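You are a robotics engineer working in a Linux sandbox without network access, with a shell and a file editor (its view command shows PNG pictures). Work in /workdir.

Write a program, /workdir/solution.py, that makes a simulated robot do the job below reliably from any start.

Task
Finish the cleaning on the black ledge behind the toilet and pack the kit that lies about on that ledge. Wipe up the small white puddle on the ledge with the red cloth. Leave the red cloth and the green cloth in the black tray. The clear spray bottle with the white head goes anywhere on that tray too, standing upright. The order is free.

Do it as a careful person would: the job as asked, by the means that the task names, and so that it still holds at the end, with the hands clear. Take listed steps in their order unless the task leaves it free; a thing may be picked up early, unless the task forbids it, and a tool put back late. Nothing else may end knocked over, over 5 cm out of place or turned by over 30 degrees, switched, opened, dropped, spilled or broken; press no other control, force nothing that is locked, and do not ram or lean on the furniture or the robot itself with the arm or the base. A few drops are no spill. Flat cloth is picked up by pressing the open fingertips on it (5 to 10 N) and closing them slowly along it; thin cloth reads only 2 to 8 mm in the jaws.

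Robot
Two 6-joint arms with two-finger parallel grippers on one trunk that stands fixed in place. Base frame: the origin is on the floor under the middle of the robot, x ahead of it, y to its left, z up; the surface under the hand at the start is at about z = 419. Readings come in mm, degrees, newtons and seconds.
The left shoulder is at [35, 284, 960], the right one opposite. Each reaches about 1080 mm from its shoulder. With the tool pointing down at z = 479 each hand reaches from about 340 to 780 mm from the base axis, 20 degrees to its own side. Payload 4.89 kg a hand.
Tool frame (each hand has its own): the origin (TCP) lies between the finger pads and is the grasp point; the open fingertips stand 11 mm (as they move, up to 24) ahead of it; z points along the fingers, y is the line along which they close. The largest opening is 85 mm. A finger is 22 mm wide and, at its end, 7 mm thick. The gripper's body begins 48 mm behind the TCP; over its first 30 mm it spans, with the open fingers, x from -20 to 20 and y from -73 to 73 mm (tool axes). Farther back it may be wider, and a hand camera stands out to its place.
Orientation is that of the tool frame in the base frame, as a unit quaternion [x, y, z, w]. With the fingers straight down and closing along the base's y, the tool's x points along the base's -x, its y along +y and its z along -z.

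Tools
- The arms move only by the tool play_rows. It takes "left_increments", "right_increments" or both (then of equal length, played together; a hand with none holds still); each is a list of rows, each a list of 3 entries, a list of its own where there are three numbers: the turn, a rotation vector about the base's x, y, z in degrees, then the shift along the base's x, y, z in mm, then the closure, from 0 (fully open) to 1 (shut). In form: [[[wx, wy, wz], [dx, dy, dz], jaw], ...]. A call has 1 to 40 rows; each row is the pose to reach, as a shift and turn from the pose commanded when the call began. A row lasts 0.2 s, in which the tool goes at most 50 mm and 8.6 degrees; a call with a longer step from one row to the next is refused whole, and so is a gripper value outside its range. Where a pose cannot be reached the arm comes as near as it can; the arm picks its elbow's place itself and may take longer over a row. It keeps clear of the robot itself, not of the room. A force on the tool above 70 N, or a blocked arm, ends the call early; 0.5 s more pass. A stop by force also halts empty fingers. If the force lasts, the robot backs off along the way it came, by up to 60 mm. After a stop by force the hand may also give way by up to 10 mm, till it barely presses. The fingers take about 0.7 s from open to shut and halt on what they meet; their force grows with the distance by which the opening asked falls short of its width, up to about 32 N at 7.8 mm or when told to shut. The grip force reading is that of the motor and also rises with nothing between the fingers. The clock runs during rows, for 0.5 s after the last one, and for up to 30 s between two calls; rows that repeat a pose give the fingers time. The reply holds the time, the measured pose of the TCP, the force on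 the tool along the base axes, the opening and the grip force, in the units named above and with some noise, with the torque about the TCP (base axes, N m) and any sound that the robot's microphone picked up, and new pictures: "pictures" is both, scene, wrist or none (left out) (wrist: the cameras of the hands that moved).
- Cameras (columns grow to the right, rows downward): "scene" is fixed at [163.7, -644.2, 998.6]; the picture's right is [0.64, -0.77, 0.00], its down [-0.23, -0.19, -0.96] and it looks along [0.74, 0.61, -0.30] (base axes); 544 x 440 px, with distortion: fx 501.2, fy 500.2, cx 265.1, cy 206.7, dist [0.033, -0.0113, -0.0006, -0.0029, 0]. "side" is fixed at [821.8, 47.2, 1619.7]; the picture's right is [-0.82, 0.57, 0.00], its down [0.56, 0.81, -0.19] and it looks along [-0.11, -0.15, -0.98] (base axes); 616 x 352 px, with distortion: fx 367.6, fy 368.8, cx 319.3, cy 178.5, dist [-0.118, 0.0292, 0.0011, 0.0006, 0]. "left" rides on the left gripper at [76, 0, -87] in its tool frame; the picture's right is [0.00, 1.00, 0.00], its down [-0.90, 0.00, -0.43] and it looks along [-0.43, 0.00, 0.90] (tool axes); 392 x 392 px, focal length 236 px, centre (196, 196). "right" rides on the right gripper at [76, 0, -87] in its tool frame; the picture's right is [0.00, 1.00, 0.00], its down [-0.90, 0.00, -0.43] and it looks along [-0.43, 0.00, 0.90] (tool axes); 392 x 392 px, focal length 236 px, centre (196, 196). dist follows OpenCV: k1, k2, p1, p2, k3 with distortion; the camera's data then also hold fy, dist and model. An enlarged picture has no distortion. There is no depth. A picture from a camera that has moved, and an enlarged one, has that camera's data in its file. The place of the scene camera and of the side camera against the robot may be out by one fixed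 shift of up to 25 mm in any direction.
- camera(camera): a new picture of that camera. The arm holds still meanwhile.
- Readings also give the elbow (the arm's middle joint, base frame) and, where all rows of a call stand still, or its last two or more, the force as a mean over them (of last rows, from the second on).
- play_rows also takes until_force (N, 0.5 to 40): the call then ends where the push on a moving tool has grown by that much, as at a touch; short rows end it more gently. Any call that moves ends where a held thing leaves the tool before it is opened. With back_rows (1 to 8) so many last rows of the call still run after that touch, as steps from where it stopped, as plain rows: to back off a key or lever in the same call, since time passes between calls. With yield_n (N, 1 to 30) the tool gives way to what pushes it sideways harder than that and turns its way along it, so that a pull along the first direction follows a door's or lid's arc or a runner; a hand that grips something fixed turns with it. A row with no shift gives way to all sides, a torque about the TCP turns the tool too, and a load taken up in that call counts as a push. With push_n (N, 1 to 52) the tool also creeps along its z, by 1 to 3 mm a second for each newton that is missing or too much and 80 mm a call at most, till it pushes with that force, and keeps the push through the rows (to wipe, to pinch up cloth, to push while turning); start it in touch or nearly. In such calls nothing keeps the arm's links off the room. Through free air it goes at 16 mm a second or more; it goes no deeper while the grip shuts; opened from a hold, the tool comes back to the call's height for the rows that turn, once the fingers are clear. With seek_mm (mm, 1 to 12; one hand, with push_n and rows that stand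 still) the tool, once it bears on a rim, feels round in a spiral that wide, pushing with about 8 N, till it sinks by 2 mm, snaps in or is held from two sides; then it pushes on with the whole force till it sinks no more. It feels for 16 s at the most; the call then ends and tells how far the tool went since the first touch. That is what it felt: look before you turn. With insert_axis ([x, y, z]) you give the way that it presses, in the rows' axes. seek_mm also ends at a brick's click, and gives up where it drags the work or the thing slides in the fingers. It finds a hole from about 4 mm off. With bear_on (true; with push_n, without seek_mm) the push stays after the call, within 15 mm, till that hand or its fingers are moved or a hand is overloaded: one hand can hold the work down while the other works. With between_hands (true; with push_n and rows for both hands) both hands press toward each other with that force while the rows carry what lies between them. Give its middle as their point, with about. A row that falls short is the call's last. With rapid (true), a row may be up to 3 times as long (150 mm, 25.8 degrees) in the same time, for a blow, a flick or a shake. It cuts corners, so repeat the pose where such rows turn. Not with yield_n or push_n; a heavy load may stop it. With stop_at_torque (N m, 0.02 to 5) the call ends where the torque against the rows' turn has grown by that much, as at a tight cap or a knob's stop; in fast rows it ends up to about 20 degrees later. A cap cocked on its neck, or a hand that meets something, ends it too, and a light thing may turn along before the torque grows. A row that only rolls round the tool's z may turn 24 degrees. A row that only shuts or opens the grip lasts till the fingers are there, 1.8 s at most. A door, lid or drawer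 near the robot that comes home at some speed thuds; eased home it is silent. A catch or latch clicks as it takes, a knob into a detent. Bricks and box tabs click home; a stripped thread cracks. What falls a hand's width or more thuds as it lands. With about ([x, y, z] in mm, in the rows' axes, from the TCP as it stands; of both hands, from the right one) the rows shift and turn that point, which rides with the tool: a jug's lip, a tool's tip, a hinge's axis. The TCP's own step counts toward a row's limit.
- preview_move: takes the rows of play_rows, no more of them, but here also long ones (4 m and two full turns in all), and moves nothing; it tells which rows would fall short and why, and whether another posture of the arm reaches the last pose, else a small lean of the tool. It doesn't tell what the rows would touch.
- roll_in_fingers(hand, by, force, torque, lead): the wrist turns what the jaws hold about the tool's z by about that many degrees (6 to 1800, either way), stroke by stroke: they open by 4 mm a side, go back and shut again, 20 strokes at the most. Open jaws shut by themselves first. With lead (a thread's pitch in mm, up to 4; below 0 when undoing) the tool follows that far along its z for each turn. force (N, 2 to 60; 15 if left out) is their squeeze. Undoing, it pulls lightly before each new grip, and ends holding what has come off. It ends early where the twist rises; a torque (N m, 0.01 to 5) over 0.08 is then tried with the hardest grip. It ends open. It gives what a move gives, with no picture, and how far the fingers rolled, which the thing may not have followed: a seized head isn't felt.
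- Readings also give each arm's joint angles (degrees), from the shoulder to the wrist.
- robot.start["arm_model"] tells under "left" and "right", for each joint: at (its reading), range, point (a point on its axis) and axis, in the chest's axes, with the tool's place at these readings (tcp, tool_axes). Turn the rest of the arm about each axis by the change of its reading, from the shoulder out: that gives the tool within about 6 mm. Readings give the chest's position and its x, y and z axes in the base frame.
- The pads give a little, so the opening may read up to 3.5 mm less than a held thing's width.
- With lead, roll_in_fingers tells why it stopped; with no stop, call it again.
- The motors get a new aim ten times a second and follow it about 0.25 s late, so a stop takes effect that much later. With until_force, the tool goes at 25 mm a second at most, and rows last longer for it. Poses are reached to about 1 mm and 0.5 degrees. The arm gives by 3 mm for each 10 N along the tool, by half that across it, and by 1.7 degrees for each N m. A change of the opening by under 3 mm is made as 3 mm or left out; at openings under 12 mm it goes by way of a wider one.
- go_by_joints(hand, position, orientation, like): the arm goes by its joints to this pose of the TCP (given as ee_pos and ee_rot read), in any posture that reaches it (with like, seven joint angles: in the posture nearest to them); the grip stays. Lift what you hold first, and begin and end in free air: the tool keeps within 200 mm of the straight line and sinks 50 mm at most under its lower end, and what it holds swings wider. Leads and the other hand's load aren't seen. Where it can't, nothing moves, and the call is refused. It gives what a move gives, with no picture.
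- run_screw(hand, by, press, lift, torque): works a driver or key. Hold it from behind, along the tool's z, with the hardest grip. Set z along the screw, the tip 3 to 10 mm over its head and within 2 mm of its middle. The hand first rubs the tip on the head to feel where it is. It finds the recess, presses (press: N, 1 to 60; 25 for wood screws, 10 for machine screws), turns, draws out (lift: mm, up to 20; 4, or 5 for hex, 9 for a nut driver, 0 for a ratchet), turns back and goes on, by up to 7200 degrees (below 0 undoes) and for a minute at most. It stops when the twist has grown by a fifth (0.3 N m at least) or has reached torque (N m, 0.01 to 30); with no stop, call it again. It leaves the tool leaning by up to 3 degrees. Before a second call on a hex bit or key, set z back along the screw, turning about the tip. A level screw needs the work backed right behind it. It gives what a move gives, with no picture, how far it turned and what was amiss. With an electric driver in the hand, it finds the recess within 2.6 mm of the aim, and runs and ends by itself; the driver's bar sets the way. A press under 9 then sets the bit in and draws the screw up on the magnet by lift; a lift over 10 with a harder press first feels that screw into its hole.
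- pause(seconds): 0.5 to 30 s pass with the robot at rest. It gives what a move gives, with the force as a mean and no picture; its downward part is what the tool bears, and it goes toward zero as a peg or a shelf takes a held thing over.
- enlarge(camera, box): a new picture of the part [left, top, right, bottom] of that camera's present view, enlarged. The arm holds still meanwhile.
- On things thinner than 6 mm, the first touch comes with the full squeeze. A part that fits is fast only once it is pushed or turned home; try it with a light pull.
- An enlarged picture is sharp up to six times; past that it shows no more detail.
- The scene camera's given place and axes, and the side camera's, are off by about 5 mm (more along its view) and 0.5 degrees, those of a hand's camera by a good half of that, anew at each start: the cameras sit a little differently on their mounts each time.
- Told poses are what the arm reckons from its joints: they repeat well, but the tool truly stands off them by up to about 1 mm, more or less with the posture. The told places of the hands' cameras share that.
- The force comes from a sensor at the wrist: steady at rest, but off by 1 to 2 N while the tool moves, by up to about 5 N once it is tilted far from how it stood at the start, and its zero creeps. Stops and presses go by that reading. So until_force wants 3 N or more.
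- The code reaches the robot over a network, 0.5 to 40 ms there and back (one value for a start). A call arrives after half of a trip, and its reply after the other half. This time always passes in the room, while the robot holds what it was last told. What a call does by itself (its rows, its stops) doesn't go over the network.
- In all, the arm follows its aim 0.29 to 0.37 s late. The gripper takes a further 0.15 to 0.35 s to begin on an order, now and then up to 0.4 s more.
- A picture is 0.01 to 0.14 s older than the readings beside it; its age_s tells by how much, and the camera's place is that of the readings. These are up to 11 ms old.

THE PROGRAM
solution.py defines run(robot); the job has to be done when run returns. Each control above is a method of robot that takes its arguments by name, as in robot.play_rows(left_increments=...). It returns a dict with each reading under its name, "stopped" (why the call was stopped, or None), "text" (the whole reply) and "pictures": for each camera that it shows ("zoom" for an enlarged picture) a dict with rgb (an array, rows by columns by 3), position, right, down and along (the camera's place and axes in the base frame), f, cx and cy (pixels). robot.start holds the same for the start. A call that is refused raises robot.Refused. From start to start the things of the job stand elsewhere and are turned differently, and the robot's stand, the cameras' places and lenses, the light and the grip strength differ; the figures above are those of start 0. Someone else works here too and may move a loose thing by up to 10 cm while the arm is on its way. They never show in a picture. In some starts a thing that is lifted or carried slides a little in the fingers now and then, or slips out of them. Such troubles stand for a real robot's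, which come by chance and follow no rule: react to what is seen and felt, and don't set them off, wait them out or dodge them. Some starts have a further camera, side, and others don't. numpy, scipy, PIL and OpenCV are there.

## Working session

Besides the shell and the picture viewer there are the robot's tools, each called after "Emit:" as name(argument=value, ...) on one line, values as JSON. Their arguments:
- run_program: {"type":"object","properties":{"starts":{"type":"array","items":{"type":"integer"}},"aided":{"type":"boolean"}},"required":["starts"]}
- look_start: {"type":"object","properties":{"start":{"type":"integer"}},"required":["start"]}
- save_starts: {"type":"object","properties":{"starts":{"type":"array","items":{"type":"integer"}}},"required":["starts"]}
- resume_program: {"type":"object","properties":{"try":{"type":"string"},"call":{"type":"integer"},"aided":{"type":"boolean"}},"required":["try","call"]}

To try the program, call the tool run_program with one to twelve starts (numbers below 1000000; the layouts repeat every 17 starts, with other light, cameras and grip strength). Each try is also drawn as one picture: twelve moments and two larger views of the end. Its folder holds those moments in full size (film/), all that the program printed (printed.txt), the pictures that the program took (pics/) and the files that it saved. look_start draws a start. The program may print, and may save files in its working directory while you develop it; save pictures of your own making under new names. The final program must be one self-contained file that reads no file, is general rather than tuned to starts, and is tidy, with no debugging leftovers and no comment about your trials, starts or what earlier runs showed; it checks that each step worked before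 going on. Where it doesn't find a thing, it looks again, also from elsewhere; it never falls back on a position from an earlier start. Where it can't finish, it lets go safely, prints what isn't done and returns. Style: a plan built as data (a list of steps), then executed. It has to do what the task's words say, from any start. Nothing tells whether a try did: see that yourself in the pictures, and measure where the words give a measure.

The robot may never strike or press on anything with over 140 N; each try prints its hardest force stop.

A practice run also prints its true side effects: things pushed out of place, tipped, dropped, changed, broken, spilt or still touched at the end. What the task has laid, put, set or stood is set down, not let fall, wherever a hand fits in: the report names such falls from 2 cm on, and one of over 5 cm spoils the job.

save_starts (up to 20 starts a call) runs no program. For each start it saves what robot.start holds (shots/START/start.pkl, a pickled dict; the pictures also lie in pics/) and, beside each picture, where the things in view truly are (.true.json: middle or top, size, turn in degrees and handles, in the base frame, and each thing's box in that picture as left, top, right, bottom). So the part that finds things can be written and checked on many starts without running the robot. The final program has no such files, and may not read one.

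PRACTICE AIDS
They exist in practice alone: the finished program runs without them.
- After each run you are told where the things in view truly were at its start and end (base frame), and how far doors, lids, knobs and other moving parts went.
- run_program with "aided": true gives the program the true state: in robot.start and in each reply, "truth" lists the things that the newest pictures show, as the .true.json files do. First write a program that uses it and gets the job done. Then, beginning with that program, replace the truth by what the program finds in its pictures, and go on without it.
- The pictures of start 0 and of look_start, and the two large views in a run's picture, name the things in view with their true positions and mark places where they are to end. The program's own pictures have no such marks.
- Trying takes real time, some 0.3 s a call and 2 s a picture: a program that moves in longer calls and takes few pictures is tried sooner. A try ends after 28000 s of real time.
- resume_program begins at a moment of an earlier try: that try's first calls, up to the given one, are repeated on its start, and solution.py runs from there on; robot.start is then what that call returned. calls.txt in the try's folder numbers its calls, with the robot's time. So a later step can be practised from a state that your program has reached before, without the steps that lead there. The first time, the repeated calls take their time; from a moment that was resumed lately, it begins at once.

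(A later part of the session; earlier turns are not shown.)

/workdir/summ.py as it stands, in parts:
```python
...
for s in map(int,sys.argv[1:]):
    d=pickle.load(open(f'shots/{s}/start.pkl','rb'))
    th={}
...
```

View /workdir/v/scene_a.png

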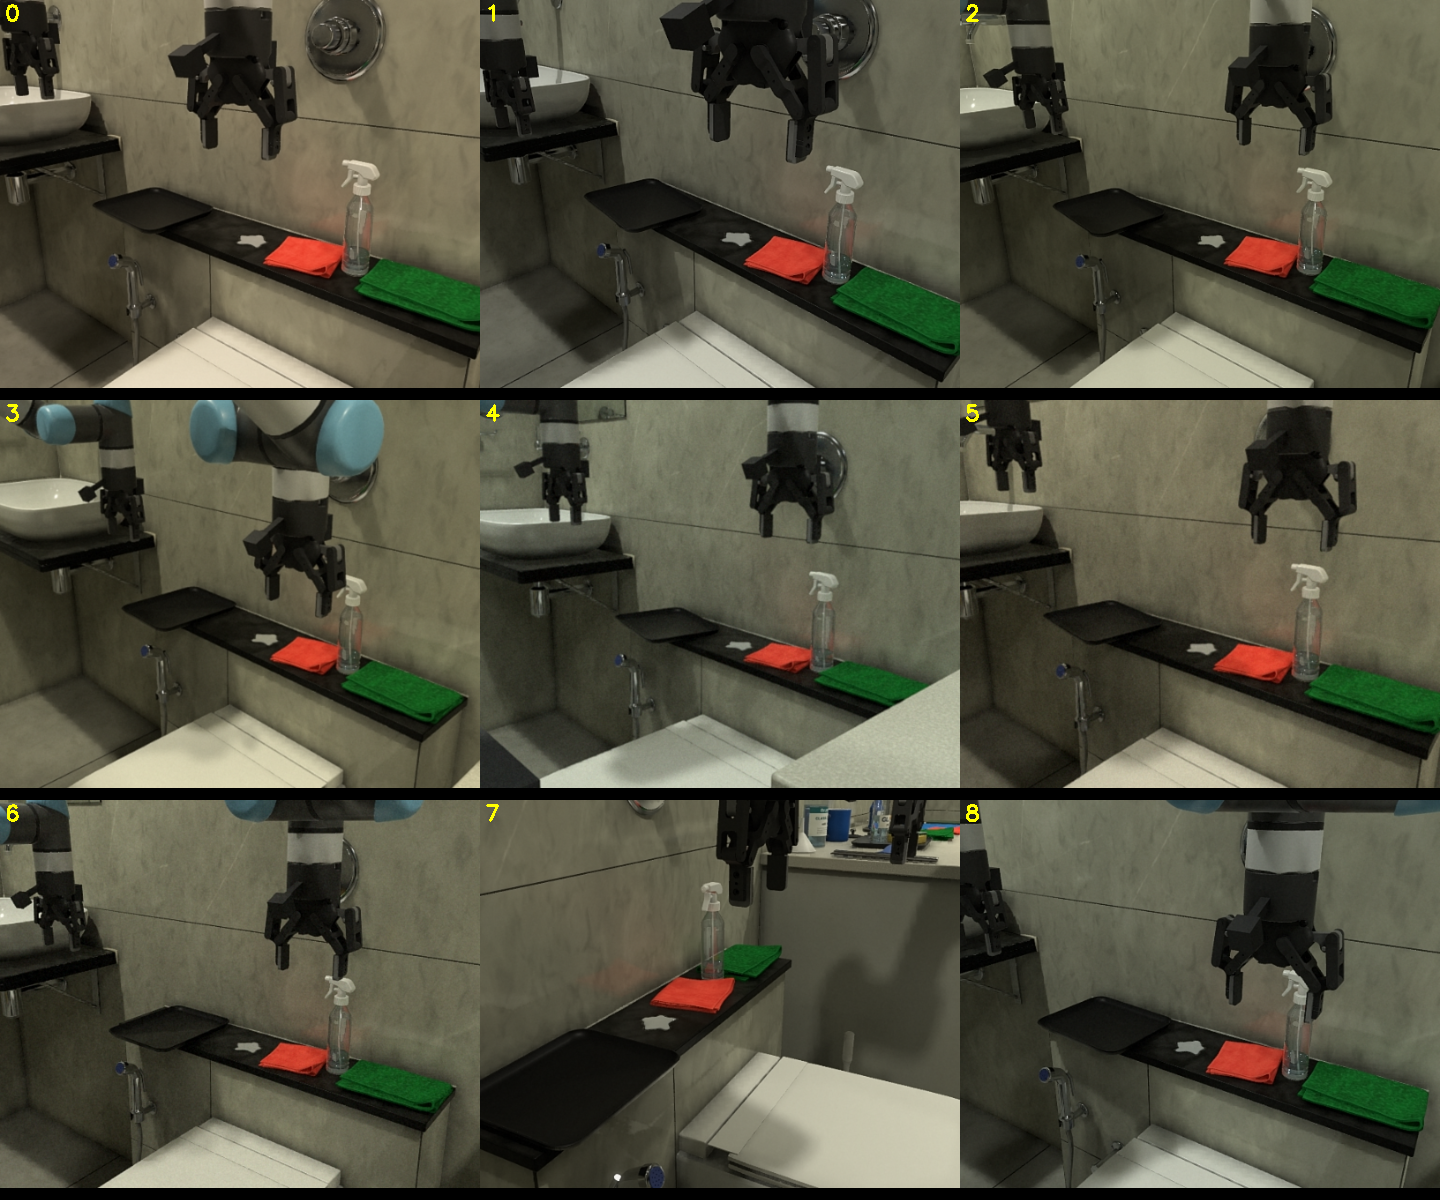

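View /workdir/v/side_a.png

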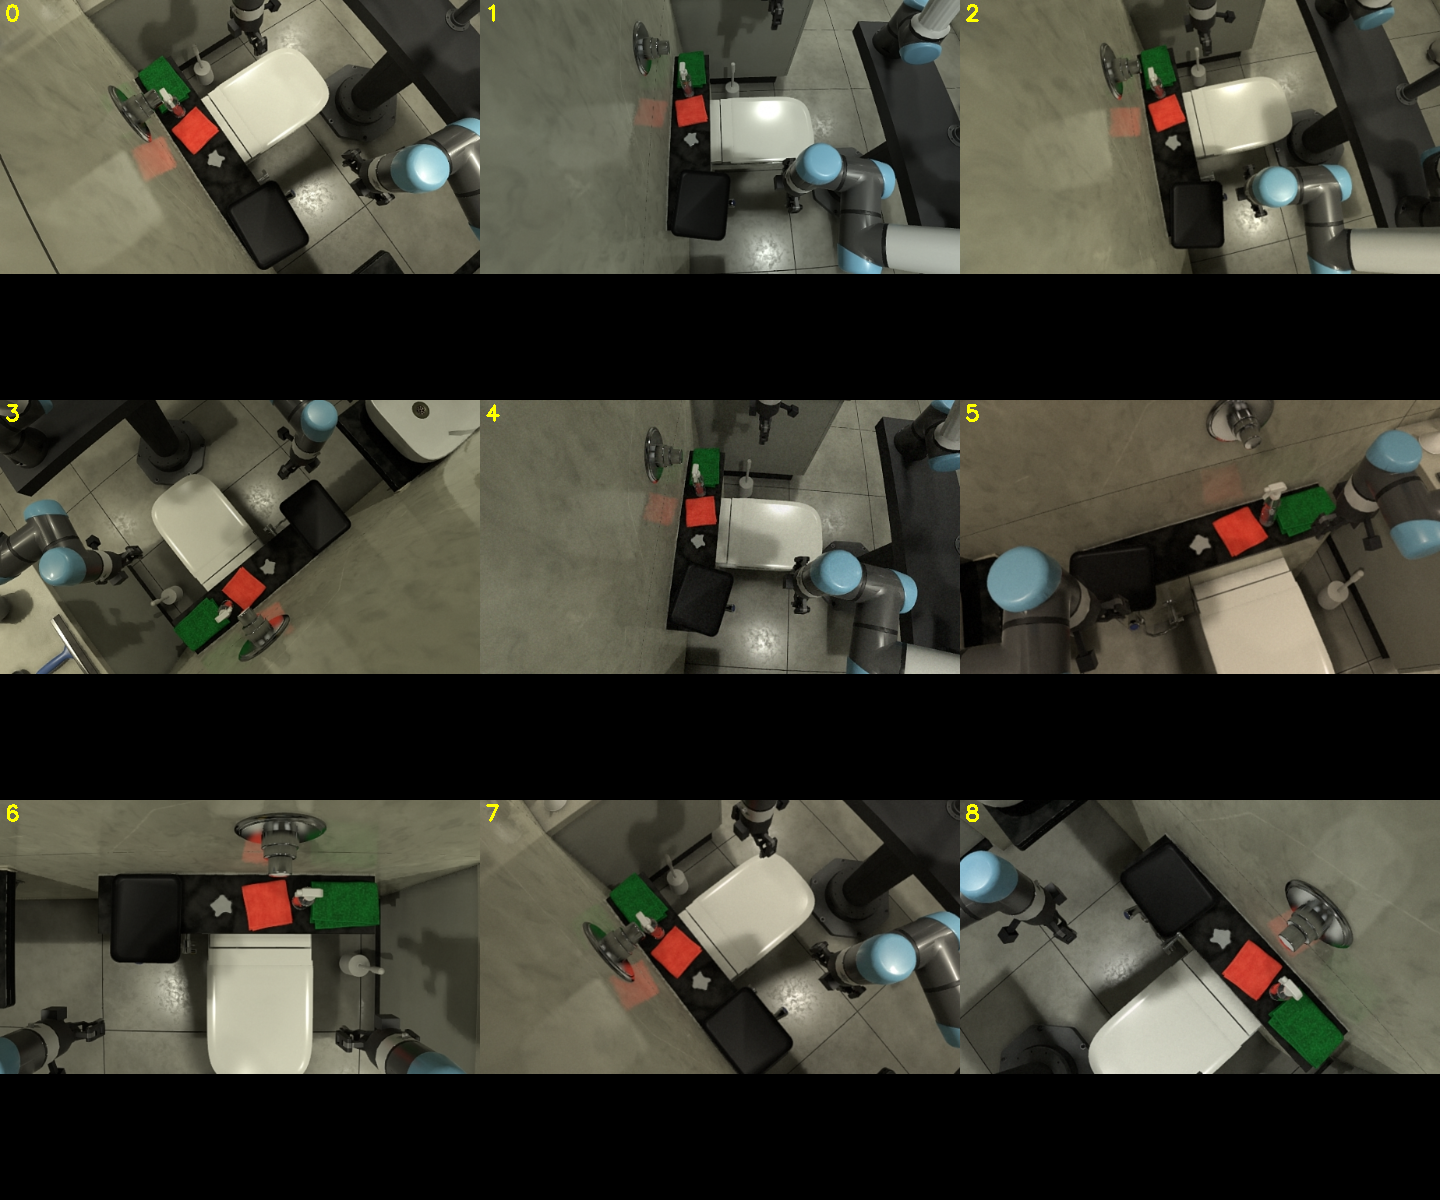

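```bash
cd /workdir; cat > kin.py <<'E'
import numpy as np, pickle
from scipy.spatial.transform import Rotation as Rot
def rotm(a,deg):
    return Rot.from_rotvec(np.asarray(a,float)*np.radians(deg)).as_matrix()
def tool(tilt,yaw=0,roll=0):
    return rotm([0,0,1],yaw)@rotm([0,1,0],-tilt)@np.diag([-1.,1,-1])@rotm([0,0,1],roll)
class Arm:
    def __init__(s,start,side):
        m=start['arm_model'][side]; k=[0,1,3,4,5,6]
        C=np.array(start['chest axes']).T; c=np.array(start['chest position'])
        s.at=np.array(m['at'])[k]; s.rng=np.array(m['range'])[k]
        s.pt=np.array(m['point'])[k]@C.T+c; s.ax=np.array(m['axis'])[k]@C.T
        s.ax/=np.linalg.norm(s.ax,axis=1)[:,None]
        s.tcp=C@np.array(m['tcp'])+c; s.R=C@np.array(m['tool_axes']).T
    def fk(s,q):
        R=np.eye(3); t=np.zeros(3); P=[];A=[]
        for p,a,d in zip(s.pt,s.ax,np.radians(q-s.at)):
            P.append(R@p+t);A.append(R@a)
            K=np.array([[0,-a[2],a[1]],[a[2],0,-a[0]],[-a[1],a[0],0]])
            r=np.eye(3)+np.sin(d)*K+(1-np.cos(d))*K@K
            t=t+R@(p-r@p); R=R@r
        return R@s.tcp+t,R@s.R,np.array(P),np.array(A)
    def ik(s,p,R,q=None,n=60):
        q=(s.at if q is None else q).copy()
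        for i in range(n):
            pp,RR,P,A=s.fk(q)
            e=np.r_[p-pp,200*Rot.from_matrix(R@RR.T).as_rotvec()]
            if np.linalg.norm(e)<0.3: return q,True
            J=np.vstack([np.cross(A,pp-P).T,200*A.T])
            dq=np.degrees(J.T@np.linalg.solve(J@J.T+25*np.eye(6),e))
            dq*=min(1,15/np.abs(dq).max())
            q=np.clip(q+dq,s.rng[:,0],s.rng[:,1])
        return q,False
E
cat > reach.py <<'E'
from kin import *
st=pickle.load(open('shots/0/start.pkl','rb'))
for side,sg in(('left',1),('right',-1)):
  a=Arm(st,side)
  for x in (860,910,960,1000):
    for tilt in (0,15,25,35,45,60,75):
        out=[]
        for yaw in (0,-15*sg,-30*sg,-45*sg):
            z=600 if tilt<50 else 690
            far=None;q=None
            for y in range(400,-500,-10):
                q2,ok=a.ik(np.array([x,sg*y,z]),tool(tilt,yaw),q)
                if ok and q2[2]>14: far=sg*y;q=q2
                else: break
            out.append(far)
        print(side,x,tilt,out)
E
python3 reach.py
```

```text
left 860 0 [-10, -10, -10, -10]
left 860 15 [-100, -110, -120, -120]
left 860 25 [-130, -150, -160, -160]
left 860 35 [-150, -180, -190, -200]
left 860 45 [-160, -190, -210, -210]
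left 860 60 [-180, -220, -240, -250]
left 860 75 [-130, -180, -210, -210]
left 910 0 [90, 90, 90, 90]
left 910 15 [-20, -30, -30, -30]
left 910 25 [-60, -80, -90, -90]
left 910 35 [-90, -110, -120, -120]
left 910 45 [-100, -120, -140, -140]
left 910 60 [-120, -160, -180, -180]
left 910 75 [-70, -120, -140, -140]
left 960 0 [270, 270, 270, 270]
left 960 15 [90, 80, 70, 90]
left 960 25 [30, 10, 0, 10]
left 960 35 [-10, -30, -40, -30]
left 960 45 [-20, -50, -60, -50]
left 960 60 [-60, -90, -110, -100]
left 960 75 [0, -50, -60, -40]
left 1000 0 [None, None, None, None]
left 1000 15 [210, 200, 210, 240]
left 1000 25 [120, 100, 110, 130]
left 1000 35 [70, 50, 50, 70]
left 1000 45 [60, 30, 20, 40]
left 1000 60 [10, -30, -40, -20]
left 1000 75 [70, 30, 20, 70]
right 860 0 [10, 10, 10, 10]
right 860 15 [100, 110, 120, 120]
right 860 25 [130, 150, 160, 160]
right 860 35 [150, 180, 190, 200]
right 860 45 [160, 190, 210, 210]
right 860 60 [180, 220, 240, 250]
right 860 75 [130, 180, 210, 210]
right 910 0 [-90, -90, -90, -90]
right 910 15 [20, 30, 30, 30]
right 910 25 [60, 80, 90, 90]
right 910 35 [90, 110, 120, 120]
right 910 45 [100, 120, 140, 140]
right 910 60 [120, 160, 180, 180]
right 910 75 [70, 120, 140, 140]
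right 960 0 [-280, -280, -270, -270]
right 960 15 [-90, -80, -80, -90]
right 960 25 [-30, -10, 0, -10]
right 960 35 [10, 30, 40, 30]
right 960 45 [20, 50, 60, 50]
right 960 60 [60, 90, 110, 100]
right 960 75 [0, 50, 60, 40]
right 1000 0 [None, None, None, None]
right 1000 15 [-210, -200, -210, -240]
right 1000 25 [-120, -110, -110, -130]
right 1000 35 [-80, -50, -50, -70]
right 1000 45 [-60, -30, -30, -40]
right 1000 60 [-10, 20, 40, 20]
right 1000 75 [-70, -30, -20, -70]
```

```bash
cd /workdir; cat > dev.py <<'E'
import numpy as np, pickle, cv2, time
from scipy.spatial.transform import Rotation as Rot
def rotm(a,deg):
    return Rot.from_rotvec(np.asarray(a,float)*np.radians(deg)).as_matrix()
def tool(tilt,yaw=0,roll=0):
    return rotm([0,0,1],yaw)@rotm([0,1,0],-tilt)@np.diag([-1.,1,-1])@rotm([0,0,1],roll)
class Dev:
    def __init__(s,robot):
        s.r=robot; s.last=robot.start; s.jaw={h:float(np.clip(1-robot.start[h+'_opening']/85.3,0,1)) for h in('left','right')}; s.n=0; s.log=[]
        for h in s.jaw:
            if robot.start[h+'_gripper_force']>10: s.jaw[h]=1.0
        s.truth=robot.start.get('truth')
    def pose(s,h):
        return np.array(s.last[h+'_ee_pos']),Rot.from_quat(s.last[h+'_ee_rot']).as_matrix()
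    def say(s,h,tag):
        l=s.last
        print(f"{tag}: t={l['time_s']} pos={l[h+'_ee_pos']} F={l[h+'_force']} T={l[h+'_wrist_torque']} open={l[h+'_opening']} g={l[h+'_gripper_force']} stop={l['stopped']} q={l[h+'_joint angles']}")
        ex=[x for x in l['text'].split('\n') if not x.startswith(('left_','right_','time_s','chest'))]
        if ex: print('    ',ex)
    def rows(s,h,rows,tag='',**k):
        t=time.time()
        s.last=s.r.play_rows(**{h+'_increments':rows},pictures='none',**k); s.jaw[h]=rows[-1][2]
        s.say(h,tag); return s.last
    def move(s,h,p=None,R=None,v=35,jaw=None,tag='move',**k):
        p0,R0=s.pose(h); p=p0 if p is None else np.array(p,float); R=R0 if R is None else R
        w=Rot.from_matrix(R@R0.T).as_rotvec(degrees=True); d=p-p0
        n=int(max(1,np.ceil(max(np.linalg.norm(d)/v,np.linalg.norm(w)/7))))
        j=s.jaw[h] if jaw is None else jaw
        if n>40:
            s.move(h,p0+d*40/n,Rot.from_rotvec(w*40/n,degrees=True).as_matrix()@R0,v*1.001,jaw,tag,**k)
            if s.last['stopped']: return s.last
            return s.move(h,p,R,v,jaw,tag,**k)
        return s.rows(h,[[list(w*i/n),list(d*i/n),j] for i in range(1,n+1)],tag,**k)
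    def rel(s,h,d,**k): return s.move(h,s.pose(h)[0]+np.array(d,float),**k)
    def grip(s,h,j,n=1,**k):
        j0=s.jaw[h]
        return s.rows(h,[[[0,0,0],[0,0,0],j0+(j-j0)*i/n] for i in range(1,n+1)],'grip',**k)
    def keep(s,name,r,key):
        p=r['pictures'][key]; s.n+=1
        fn=f'p{s.n:02d}_{name}'
        cv2.imwrite(fn+'.png',p['rgb'][:,:,::-1]); pickle.dump((p,r.get('truth')),open(fn+'.pkl','wb'))
        if r.get('truth'): s.truth=r['truth']
        return p
    def cam(s,c,name=''): return s.keep(c+name,s.r.camera(camera=c),c)
    def zoom(s,c,box,name=''): return s.keep(c+'z'+name,s.r.enlarge(camera=c,box=[int(b) for b in box]),'zoom')
    def zoom_at(s,c,P,half,name=''):
        p=s.r.start['pictures'][c] if c in('scene','side') else s.r.camera(camera=c)['pictures'][c]
        d=np.array(P)-p['position']; z=d@p['along']; u=p['cx']+p['f']*d@p['right']/z; v=p['cy']+p['f']*d@p['down']/z
        r=half*p['f']/z; H,W=p['rgb'].shape[:2]
        return s.zoom(c,[max(0,u-r),max(0,v-r),min(W,u+r),min(H,v+r)],name)
E
cat > e1.py <<'E'
def run(robot):
    import os
    print(os.getcwd(), os.listdir('.'), os.path.exists('/workdir/kin.py'))
    d=Dev(robot); print(d.truth); print([k for k in robot.start])
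    d.move('right',[730,-240,830],tool(0)); d.cam('right')
    d.zoom_at('right',[860,-241,595],110)
    d.zoom_at('right',[860,-110,590],70)
    d.zoom_at('scene',[860,-330,660],170)
    d.zoom_at('scene',[885,-240,998],120)
    d.move('right',[700,-335,740],tool(45)); d.cam('right')
    d.zoom_at('right',[870,-335,690],130)
    d.move('right',[780,-465,780],tool(5)); d.cam('right')
    d.move('left',[780,180,780],tool(5)); d.cam('left')
    d.move('left',[700,180,780],tool(25)); d.cam('left')
    d.move('left',[650,180,780],tool(45,40)); d.cam('left')
    d.move('right',[650,-335,800],tool(45,-40)); d.cam('right')
    print(robot.preview_move(left_increments=[[[0,0,0],[400,-300,-100],0]])['text'])
E
cat dev.py e1.py > solution.py
```

```text
(no output)
```

Emit:
run_program(starts=[0], aided=true)

```text
start 0: the program ran to its end; ended at 14 s after 23 calls; force stops 0; side effects: none; picture: runs/002_start0/film.png
truly, at the start (base frame, mm): cleaning cloth middle [860.0, -241.0, 595.0], its own corners [[787.0, -190.0, 591.0], [786.0, -201.0, 591.0], [786.0, -199.0, 595.0], [792.0, -190.0, 596.0]], 27% lying open; tray middle [835.0, 182.0, 597.0], turned -95.0 degrees; cleaning cloth middle [864.0, -463.0, 598.0], its own corners [[809.0, -363.0, 591.0], [807.0, -379.0, 596.0], [792.0, -377.0, 599.0], [817.0, -367.0, 605.0]], 28% lying open; plain spray bottle middle [870.0, -335.0, 671.0], turned -90.0 degrees; plain spray head middle [870.0, -329.0, 695.0], turned -90.0 degrees; plain spray trigger middle [870.0, -310.0, 763.0], turned to -0.0 degrees (shut 0.0, open 22.0); flush button middle [885.0, -240.0, 998.0], slid to -0.0 (shut 0.0, open 12.0)
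truly, at the end (base frame, mm): cleaning cloth middle [860.0, -241.0, 595.0], its own corners [[787.0, -190.0, 591.0], [786.0, -201.0, 591.0], [786.0, -199.0, 595.0], [792.0, -190.0, 596.0]], 27% lying open; tray middle [835.0, 182.0, 597.0], turned -95.0 degrees; cleaning cloth middle [864.0, -463.0, 598.0], its own corners [[809.0, -363.0, 591.0], [807.0, -379.0, 596.0], [792.0, -377.0, 599.0], [817.0, -367.0, 605.0]], 28% lying open; plain spray bottle middle [870.0, -335.0, 671.0], turned -90.0 degrees; plain spray head middle [870.0, -329.0, 695.0], turned -90.0 degrees; plain spray trigger middle [870.0, -310.0, 763.0], turned to -0.0 degrees (shut 0.0, open 22.0); flush button middle [885.0, -240.0, 998.0], slid to -0.0 (shut 0.0, open 12.0); hand spray middle [718.0, 152.0, 445.0], turned -90.0 degrees; hand spray trigger middle [760.0, 152.0, 465.0], turned to -0.0 degrees (shut 0.0, open 10.0); toilet lid middle [500.0, -227.0, 412.0], turned to -0.0 degrees (shut 0.0, open 99.0)
truly, parts that move: plain spray trigger turns from 0 (shut) to 22 (open) degrees: -0 at the start, -0 to -0 on the way, -0 at the end; flush button slides from 0 (shut) to 12 (open) mm: -0 at the start, -0 to -0 on the way, -0 at the end; toilet lid turns from 0 (shut) to 99 (open) degrees: -0 at the start, -0 to -0 on the way, -0 at the end; toilet seat turns from 0 (shut) to 97 (open) degrees: -0 at the start, -0 to -0 on the way, -0 at the end; hand spray trigger turns from 0 (shut) to 10 (open) degrees: -0 at the start, -0 to -0 on the way, -0 at the end
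er', 'centre': [870.0, -310.0, 763.0], 'handles': [[870.0, -304.0, 755.0]], 'moves': 'turns', 'axis': [-1.0, 0.0, 0.0], 'pivot': [870.0, -314.0, 780.0], 'now': -0.0, 'shut_open': [0.0, 22.0]}, {'name': 'flush button', 'centre': [885.0, -240.0, 998.0], 'handles': [[869.0, -240.0, 998.0]], 'moves': 'slides', 'axis': [1.0, 0.0, 0.0], 'now': -0.0, 'shut_open': [0.0, 12.0]}]
['stopped', 'text', 'time_s', 'left_ee_pos', 'left_ee_rot', 'left_force', 'left_wrist_torque', 'left_opening', 'left_gripper_force', 'left_joint angles', 'left_elbow', 'right_ee_pos', 'right_ee_rot', 'right_force', 'right_wrist_torque', 'right_opening', 'right_gripper_force', 'right_joint angles', 'right_elbow', 'chest position', 'chest axes', 'truth', 'pictures', 'arm_model']
move: t=1.7 pos=[730.3, -239.4, 829.6] F=[-0.4, 0.5, 0.1] T=[-0.04, -0.08, 0.0] open=85.3 g=0.0 stop=None q=[3.9, 37.7, 0.0, 87.1, 124.6, 90.0, 4.0]
     ["right joints allow a turn about the tool's z of: [170.0, -180.0]"]
move: t=4.0 pos=[699.5, -335.3, 741.2] F=[-0.9, 1.4, 1.8] T=[-0.21, 0.03, -0.14] open=85.3 g=0.1 stop=None q=[-6.1, 50.9, 0.0, 121.0, 217.3, 85.6, -4.4]
     ["right joints allow a turn about the tool's z of: [180.0, -170.0]"]
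move: t=5.9 pos=[780.4, -465.7, 779.9] F=[-0.8, 0.4, -0.3] T=[-0.06, -0.13, -0.01] open=85.3 g=0.0 stop=None q=[-14.8, 43.4, 0.0, 87.4, 135.5, 88.6, -15.0]
     ["right joints allow a turn about the tool's z of: [190.0, -160.0]"]
move: t=8.0 pos=[780.6, 179.8, 779.4] F=[-0.3, 0.8, -0.4] T=[-0.12, -0.06, 0.0] open=85.3 g=0.1 stop=None q=[8.5, 47.6, 0.0, 79.0, 131.4, 90.6, 8.5]
     ["left joints allow a turn about the tool's z of: [180.0, -160.0]"]
move: t=9.3 pos=[699.4, 180.3, 780.4] F=[1.5, 0.5, -1.9] T=[-0.05, 0.07, 0.03] open=85.3 g=0.1 stop=None q=[10.9, 39.5, 0.0, 107.9, 172.1, 94.5, 9.9]
     ["left joints allow a turn about the tool's z of: [180.0, -160.0]"]
move: t=11.4 pos=[649.9, 179.3, 780.5] F=[3.0, 1.5, -2.7] T=[0.04, 0.09, 0.13] open=85.3 g=0.1 stop=None q=[24.1, 44.6, 0.0, 109.4, 177.9, 129.7, 55.4]
     ["left joints allow a turn about the tool's z of: [230.0, -120.0]"]
move: t=14.0 pos=[649.3, -334.7, 800.3] F=[-1.7, 1.1, 0.7] T=[-0.08, -0.16, 0.0] open=85.3 g=0.0 stop=None q=[7.5, 39.7, 0.0, 121.7, 195.4, 121.4, 38.0]
     ["right joints allow a turn about the tool's z of: [130.0, -210.0]"]
left hand would fall short: row 1 (row 1: joint 3 at its end (1 is at the shoulder); short by 168.0 mm and 0.0 degrees; no clear posture reaches the last pose from here)
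```

```bash
cd /workdir; ls -R runs/002_start0 | head -70; head -c 600 runs/002_start0/printed.txt; cat runs/002_start0/calls.txt
```

```text
runs/002_start0:
calls.txt
film
film.png
p01_right.pkl
p01_right.png
p02_rightz.pkl
p02_rightz.png
p03_rightz.pkl
p03_rightz.png
p04_scenez.pkl
p04_scenez.png
p05_scenez.pkl
p05_scenez.png
p06_right.pkl
p06_right.png
p07_rightz.pkl
p07_rightz.png
p08_right.pkl
p08_right.png
p09_left.pkl
p09_left.png
p10_left.pkl
p10_left.png
p11_left.pkl
p11_left.png
p12_right.pkl
p12_right.png
pics
printed.txt
solution.py

runs/002_start0/film:
00_0s.png
01_0s.png
02_6s.png
03_6s.png
04_6s.png
05_6s.png
06_11s.png
07_11s.png
08_11s.png
09_11s.png
10_14s.png
11_14s.png

runs/002_start0/pics:
000_left.json
000_left.png
000_right.json
000_right.png
000_scene.json
000_scene.png
000_side.json
000_side.png
002_right.json
002_right.png
003_right.json
003_right.png
004_zoom.json
004_zoom.png
005_right.json
005_right.png
006_zoom.json
006_zoom.png
007_zoom.json
007_zoom.png
008_zoom.json
008_zoom.png
010_right.json
/workdir/runs/002_start0 ['.link', 'solution.py', 'printed.txt', 'pics'] True
[{'name': 'cleaning cloth', 'centre': [860.0, -241.0, 595.0], 'corners': [[930.0, -291.0, 590.0], [912.0, -169.0, 592.0], [787.0, -190.0, 591.0], [807.0, -310.0, 607.0]], 'top_z': 616.0, 'own_corners': [[787.0, -190.0, 591.0], [786.0, -201.0, 591.0], [786.0, -199.0, 595.0], [792.0, -190.0, 596.0]], 'lies_open': 0.27}, {'name': 'tray', 'centre': [835.0, 182.0, 597.0], 'size': [255.0, 205.0, 16.0], 'yaw': -95.0, 'tilt': 0, 'foot_top_z': [589.0, 605.0]}, {'name': 'cleaning cloth', 'centre': [864.0, -463.0, 598.0], 'corn1 1.7 s play_rows
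2 1.7 s camera
3 1.8 s camera
4 1.8 s enlarge
5 1.8 s camera
6 1.8 s enlarge
7 1.9 s enlarge
8 1.9 s enlarge
9 4.0 s play_rows
10 4.0 s camera
11 4.0 s camera
12 4.1 s enlarge
13 5.9 s play_rows
14 6.0 s camera
15 8.0 s play_rows
16 8.0 s camera
17 9.3 s play_rows
18 9.3 s camera
19 11.4 s play_rows
20 11.4 s camera
21 14.0 s play_rows
22 14.0 s camera
23 14.0 s preview_move
```

```bash
cd /workdir; cat > m.py <<'E'
import sys,cv2,numpy as np,os
out=sys.argv[1]; cols=int(sys.argv[2]); S=int(sys.argv[3]); ims=[]
for f in sys.argv[4:]:
    im=cv2.imread(f); k=S/max(im.shape[:2]); im=cv2.resize(im,None,fx=k,fy=k,interpolation=cv2.INTER_AREA if k<1 else cv2.INTER_CUBIC)
    g=float(os.environ.get('G',1))
    if g!=1: im=(255*(im/255.)**g).astype(np.uint8)
    cv2.putText(im,os.path.basename(f)[:-4],(4,14),0,0.45,(0,255,255),1); ims.append(im)
H=max(i.shape[0] for i in ims)
cs=[]
for im in ims:
    c=np.zeros((H,S,3),np.uint8); c[:im.shape[0],:im.shape[1]]=im[:H,:S]; cs.append(c)
while len(cs)%cols: cs.append(cs[0]*0)
cv2.imwrite(out,np.vstack([np.hstack(cs[i:i+cols]) for i in range(0,len(cs),cols)]))
E
python3 m.py v/a.png 4 400 runs/002_start0/p*.png; python3 -c "
import cv2;print(cv2.imread('runs/002_start0/p02_rightz.png').shape,cv2.imread('runs/002_start0/p04_scenez.png').shape)"
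```

```text
(392, 392, 3) (442, 544, 3)
```

View /workdir/v/a.png

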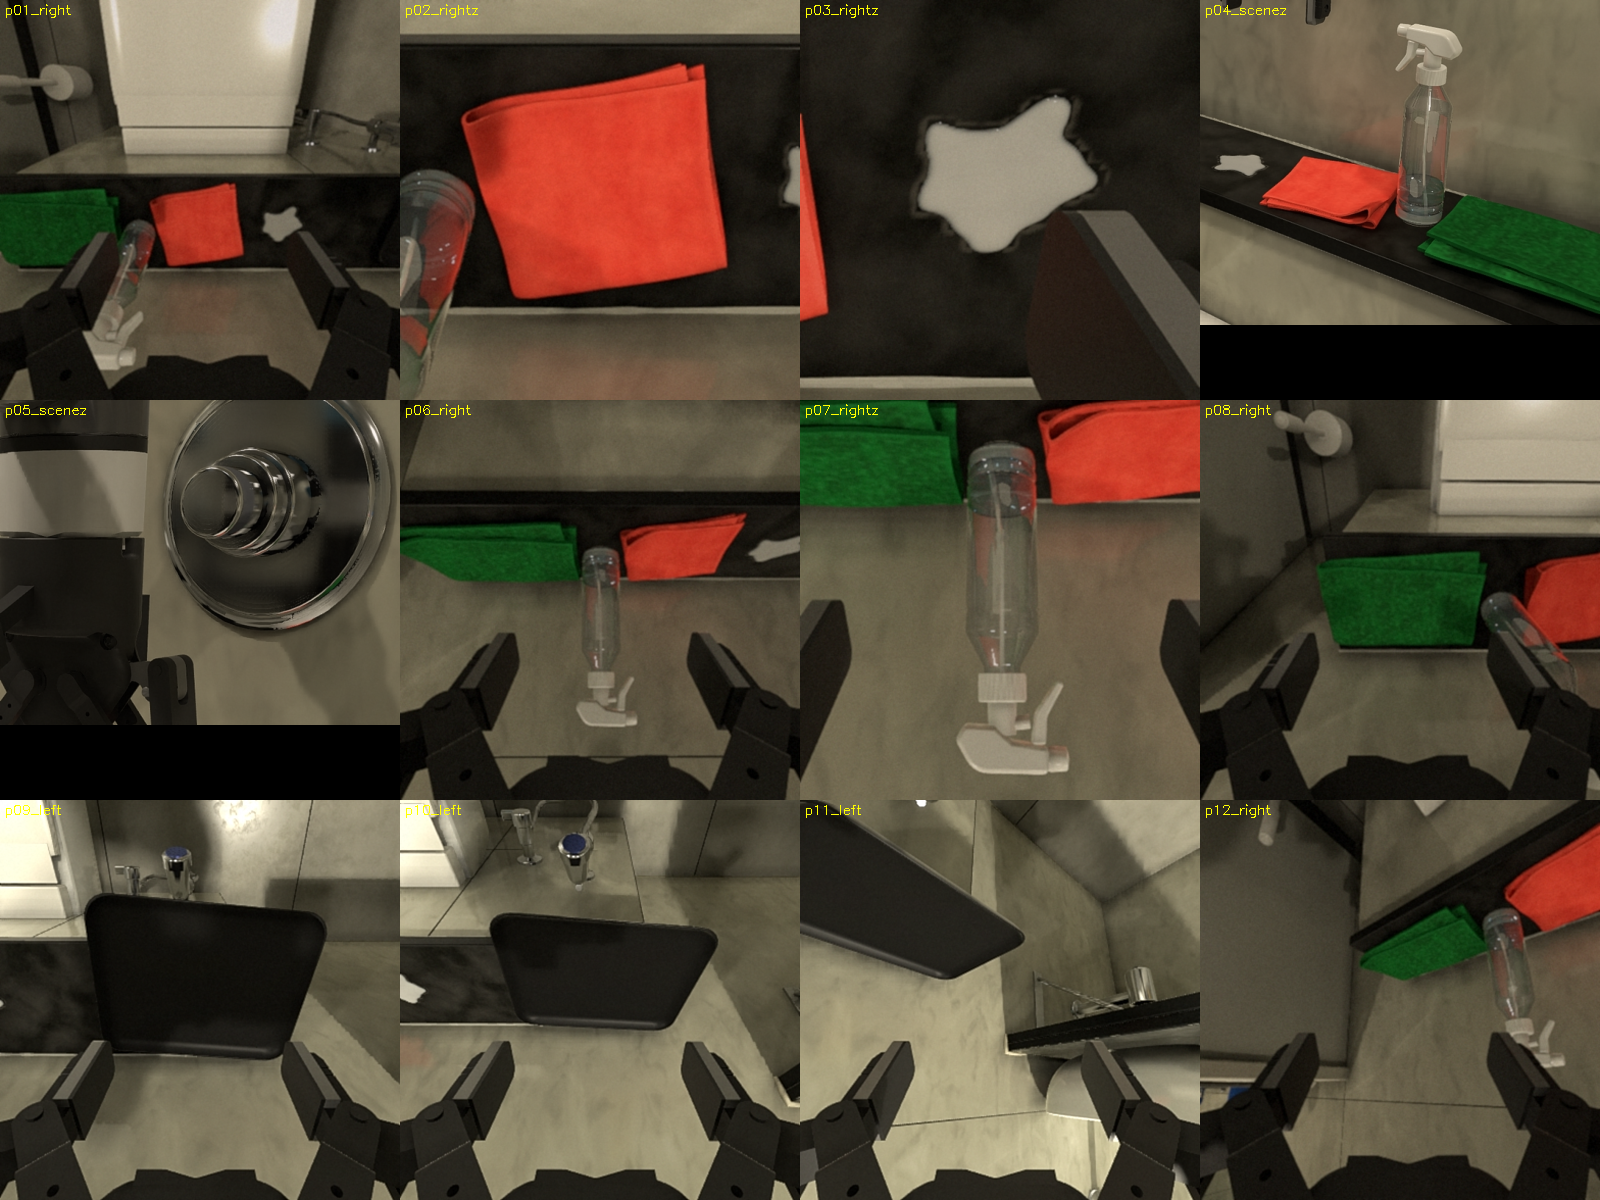

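```bash
cd /workdir; cat > geo.py <<'E'
import numpy as np,cv2,pickle,json,glob
def project(p,P):
    d=np.asarray(P,float)-p['position']; z=d@p['along']; x=d@p['right']/z; y=d@p['down']/z
    if 'dist' in p:
        k1,k2,p1,p2,k3=p['dist']; r=x*x+y*y; g=1+r*(k1+r*(k2+r*k3))
        x,y=x*g+2*p1*x*y+p2*(r+2*x*x),y*g+p1*(r+2*y*y)+2*p2*x*y
    return np.stack([p['cx']+p['f']*x,p['cy']+p.get('fy',p['f'])*y],-1),z
def ray(p,u,v):
    return p['along']+(u-p['cx'])/p['f']*p['right']+(v-p['cy'])/p.get('fy',p['f'])*p['down']
def onz(p,u,v,z):
    r=ray(p,u,v); return p['position']+r*(z-p['position'][2])/r[2]
def rect(p,z,x0,x1,y0,y1,s=1.):
    X,Y=np.meshgrid(np.arange(x1,x0,-s),np.arange(y1,y0,-s),indexing='ij')
    uv,d=project(p,np.stack([X,Y,0*X+z],-1)); uv[d<1]=-99
    return cv2.remap(p['rgb'],uv[...,0].astype('f4'),uv[...,1].astype('f4'),cv2.INTER_LINEAR)
def truth(s):
    th={}
    for f in sorted(glob.glob(f'shots/{s}/pics/*.true.json')):
        for t in json.load(open(f))['things']: th[t['name']+(str(int(t['top_z'])) if 'cloth' in t['name'] else '')]=t
    return th
E
cat > t1.py <<'E'
from geo import *
ims=[]
for s in (6,3,13,7):
    d=pickle.load(open(f'shots/{s}/start.pkl','rb')); th=truth(s); o=np.array(th['flush button']['centre'])-[885,-240,998]
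    im=rect(d['pictures']['side'],589,650+o[0],1000+o[0],-800+o[1],700+o[1])[:,:,::-1]
    im=(255*(im/255.)**.6).astype(np.uint8).copy()
    for y in range(-800,700,100): cv2.line(im,(700-y,0),(700-y,10),(0,255,255)); cv2.putText(im,str(y),(700-y,22),0,.4,(0,255,255))
    for x in range(650,1000,50): cv2.line(im,(0,1000-x),(10,1000-x),(0,255,255)); cv2.putText(im,str(x),(12,1000-x),0,.4,(0,255,255))
    ims.append(im)
cv2.imwrite('v/a.png',np.vstack(ims[:3]))
for s in range(17):
    th=truth(s); o=np.array(th['flush button']['centre'])-[885,-240,998]; print(s,o[:2],np.array(th['tray']['centre'])-o,th['tray']['yaw'])
p,_=pickle.load(open('runs/002_start0/p01_right.pkl','rb'))
for uv in ((196,172),(196,170),(196,262),(196,266)): print(onz(p,*uv,589))
E
python3 t1.py
```

```text
0 [0. 0.] [835. 182. 597.] -95.0
1 [50.  0.] [814. 159. 597.] -98.0
2 [-50.  50.] [819. 192. 597.] 79.0
3 [100. 100.] [819. 170. 597.] -2.0
4 [ 50. 100.] [819. 123. 597.] -103.0
5 [-50.  50.] [825. 171. 597.] -101.0
6 [100. 100.] [821. 106. 597.] 179.0
7 [50.  0.] [842. 117. 597.] -90.0
8 [50.  0.] [835. 105. 597.] -94.0
9 [ 0. 50.] [816. 149. 597.] -106.0
10 [50. 50.] [832. 120. 597.] -97.0
11 [ 50. 100.] [829. 124. 597.] 96.0
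12 [-50.  50.] [816. 159. 597.] 99.0
13 [100. -50.] [809.  97. 597.] -95.0
14 [100.  50.] [823. 119. 597.] 97.0
15 [0. 0.] [843. 109. 597.] 90.0
16 [100. 150.] [825. 116. 597.] 95.0
[ 768.88632508 -239.36547471  589.        ]
[ 765.81121172 -239.36493508  589.        ]
[ 936.45182493 -239.39487924  589.        ]
[ 945.51888171 -239.39647034  589.        ]
```

View /workdir/v/a.png

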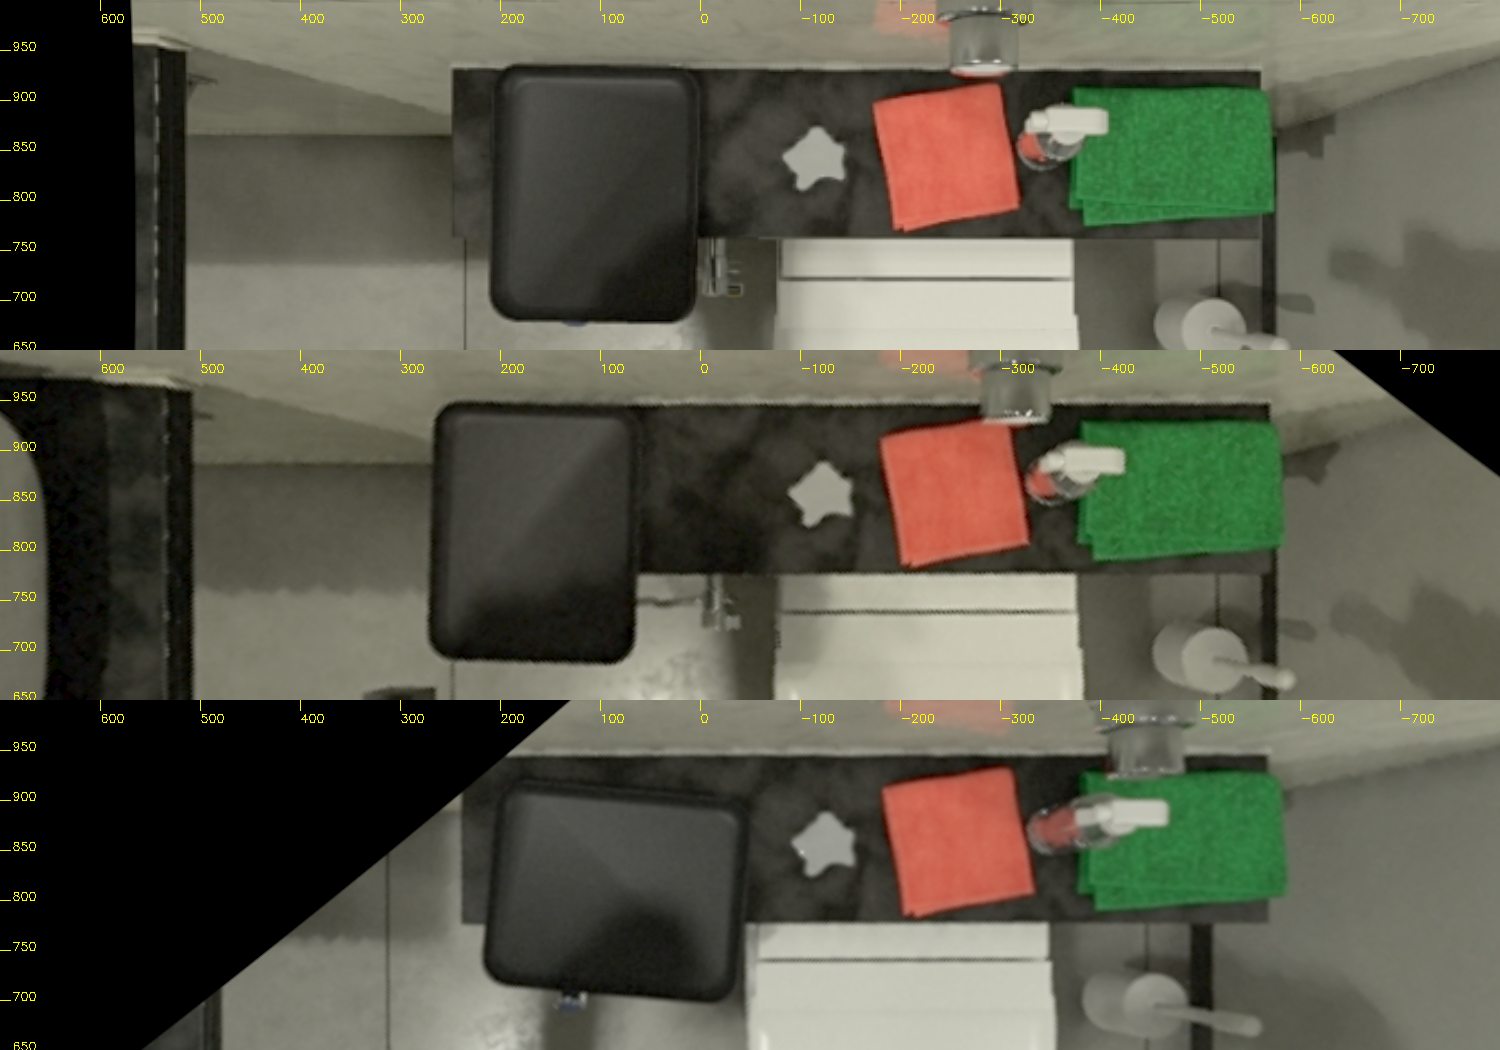

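```bash
cd /workdir; cat > e2.py <<'E'
def run(robot):
    d=Dev(robot); h='right'
    d.move(h,[780,-222,720],tool(25))
    d.move(h,[845,-222,640])
    d.rel(h,[0,0,-50],v=5,until_force=7,tag='touch')
    d.zoom_at('scene',[860,-230,620],130)
    d.grip(h,1.0,n=12,push_n=8,insert_axis=[0,0,-1])
    d.grip(h,1.0,n=2)
    d.zoom_at('scene',[860,-230,620],130); d.cam(h)
    d.rel(h,[0,0,50],v=10)
    d.zoom_at('scene',[860,-230,640],130)
    d.rel(h,[0,0,80],v=15)
    d.zoom_at('scene',[860,-230,680],150); d.cam(h)
    print([t for t in d.truth if 'cloth' in t['name']])
    d.move(h,[850,-110,730],v=20)
    d.rel(h,[0,0,-140],v=5,until_force=7,tag='touch')
    d.zoom_at('scene',[860,-130,620],130)
    print([t for t in d.truth if 'cloth' in t['name']])
    d.rel(h,[0,0,100],v=15)
    d.zoom_at('scene',[860,-130,620],130)
E
cat dev.py e2.py > solution.py
```

```text
(no output)
```

Emit:
run_program(starts=[0], aided=true)

```text
start 0: the program ran to its end; ended at 24 s after 18 calls; force stops 0; side effects: ledge red cloth is still touched; ledge red cloth was laid on the spill, not wiped over it; picture: runs/003_start0/film.png
truly, at the start (base frame, mm): cleaning cloth middle [860.0, -241.0, 595.0], its own corners [[787.0, -190.0, 591.0], [786.0, -201.0, 591.0], [786.0, -199.0, 595.0], [792.0, -190.0, 596.0]], 27% lying open; tray middle [835.0, 182.0, 597.0], turned -95.0 degrees; cleaning cloth middle [864.0, -463.0, 598.0], its own corners [[809.0, -363.0, 591.0], [807.0, -379.0, 596.0], [792.0, -377.0, 599.0], [817.0, -367.0, 605.0]], 28% lying open; plain spray bottle middle [870.0, -335.0, 671.0], turned -90.0 degrees; plain spray head middle [870.0, -329.0, 695.0], turned -90.0 degrees; plain spray trigger middle [870.0, -310.0, 763.0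], turned to -0.0 degrees (shut 0.0, open 22.0); flush button middle [885.0, -240.0, 998.0], slid to -0.0 (shut 0.0, open 12.0)
truly, at the end (base frame, mm): cleaning cloth middle [869.0, -111.0, 692.0], its own corners [[795.0, -106.0, 668.0], [810.0, -86.0, 709.0], [809.0, -93.0, 722.0], [811.0, -87.0, 713.0]], 13% lying open; tray middle [835.0, 182.0, 597.0], turned -95.0 degrees; cleaning cloth middle [864.0, -463.0, 598.0], its own corners [[809.0, -363.0, 591.0], [807.0, -379.0, 596.0], [792.0, -377.0, 599.0], [817.0, -367.0, 605.0]], 28% lying open; plain spray bottle middle [870.0, -335.0, 671.0], turned -90.0 degrees; plain spray trigger middle [870.0, -310.0, 763.0], turned to -0.0 degrees (shut 0.0, open 22.0); plain spray head middle [870.0, -329.0, 695.0], turned -90.0 degrees; flush button middle [885.0, -240.0, 998.0], slid to -0.0 (shut 0.0, open 12.0); hand spray trigger middle [760.0, 152.0, 465.0], turned to -0.0 degrees (shut 0.0, open 10.0); hand spray middle [718.0, 152.0, 445.0], turned -90.0 degrees
truly, parts that move: plain spray trigger turns from 0 (shut) to 22 (open) degrees: -0 at the start, -0 to -0 on the way, -0 at the end; flush button slides from 0 (shut) to 12 (open) mm: -0 at the start, -0 to -0 on the way, -0 at the end; toilet lid turns from 0 (shut) to 99 (open) degrees: -0 at the start, -0 to -0 on the way, -0 at the end; toilet seat turns from 0 (shut) to 97 (open) degrees: -0 at the start, -0 to -0 on the way, -0 at the end; hand spray trigger turns from 0 (shut) to 10 (open) degrees: -0 at the start, -0 to -0 on the way, -0 at the end; angle valve knob turns from 0 (shut) to 90 (open) degrees: 90 at the start, 90 to 90 on the way, 90 at the end
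 pos=[844.5, -221.8, 745.1] F=[-1.2, 0.9, 0.6] T=[-0.1, -0.15, -0.05] open=10.7 g=31.2 stop=None q=[5.3, 53.7, 0.0, 83.8, 162.2, 92.3, 4.5]
     ["right joints allow a turn about the tool's z of: [170.0, -180.0]"]
[{'name': 'cleaning cloth', 'centre': [863.0, -223.0, 716.0], 'corners': [[930.0, -255.0, 695.0], [881.0, -169.0, 705.0], [789.0, -220.0, 692.0], [812.0, -257.0, 684.0]], 'top_z': 759.0, 'own_corners': [[789.0, -220.0, 692.0], [804.0, -199.0, 733.0], [803.0, -204.0, 747.0], [805.0, -199.0, 737.0]], 'lies_open': 0.13}, {'name': 'cleaning cloth', 'centre': [864.0, -463.0, 598.0], 'corners': [[923.0, -556.0, 594.0], [924.0, -366.0, 591.0], [792.0, -377.0, 599.0], [804.0, -557.0, 609.0]], 'top_z': 618.0, 'own_corners': [[809.0, -363.0, 591.0], [807.0, -379.0, 596.0], [792.0, -377.0, 599.0], [817.0, -367.0, 605.0]], 'lies_open': 0.28}]
move: t=16.0 pos=[850.2, -110.0, 730.5] F=[-0.7, 0.8, 0.6] T=[-0.09, -0.08, -0.06] open=10.7 g=31.4 stop=None q=[14.0, 59.3, 0.0, 74.0, 157.8, 95.8, 12.5]
     ["right joints allow a turn about the tool's z of: [160.0, -180.0]"]
touch: t=21.5 pos=[851.3, -110.1, 621.7] F=[-1.0, 0.8, 3.2] T=[-0.13, -0.08, -0.03] open=10.7 g=31.4 stop=stopped in row 25 (right hand): the force on the tool changed by as much as was asked; the commanded pose now lies on the row's line, as far along as the tool got q=[14.0, 70.7, 0.0, 69.6, 164.8, 95.8, 12.5]
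     ["right joints allow a turn about the tool's z of: [160.0, -180.0]", "stopped in row 25 (right hand): the force on the tool changed by as much as was asked; the commanded pose now lies on the row's line, as far along as the tool got"]
[{'name': 'cleaning cloth', 'centre': [869.0, -115.0, 603.0], 'corners': [[931.0, -160.0, 591.0], [891.0, -55.0, 599.0], [800.0, -97.0, 592.0], [815.0, -154.0, 606.0]], 'top_z': 636.0, 'own_corners': [[797.0, -105.0, 591.0], [812.0, -86.0, 610.0], [810.0, -92.0, 623.0], [813.0, -86.0, 614.0]], 'lies_open': 0.17}, {'name': 'cleaning cloth', 'centre': [864.0, -463.0, 598.0], 'corners': [[923.0, -556.0, 594.0], [924.0, -366.0, 591.0], [792.0, -377.0, 599.0], [804.0, -557.0, 609.0]], 'top_z': 618.0, 'own_corners': [[809.0, -363.0, 591.0], [807.0, -379.0, 596.0], [792.0, -377.0, 599.0], [817.0, -367.0, 605.0]], 'lies_open': 0.28}]
move: t=23.6 pos=[850.5, -110.0, 720.7] F=[-1.1, 1.3, -0.3] T=[-0.17, -0.19, -0.07] open=10.7 g=31.6 stop=None q=[14.0, 60.3, 0.0, 73.7, 158.5, 95.7, 12.5]
     ["right joints allow a turn about the tool's z of: [160.0, -180.0]"]
```

```bash
cd /workdir; R=$(ls -d runs/* | tail -1); python3 m.py v/a.png 4 400 $R/p*.png
```

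```text
(no output)
```

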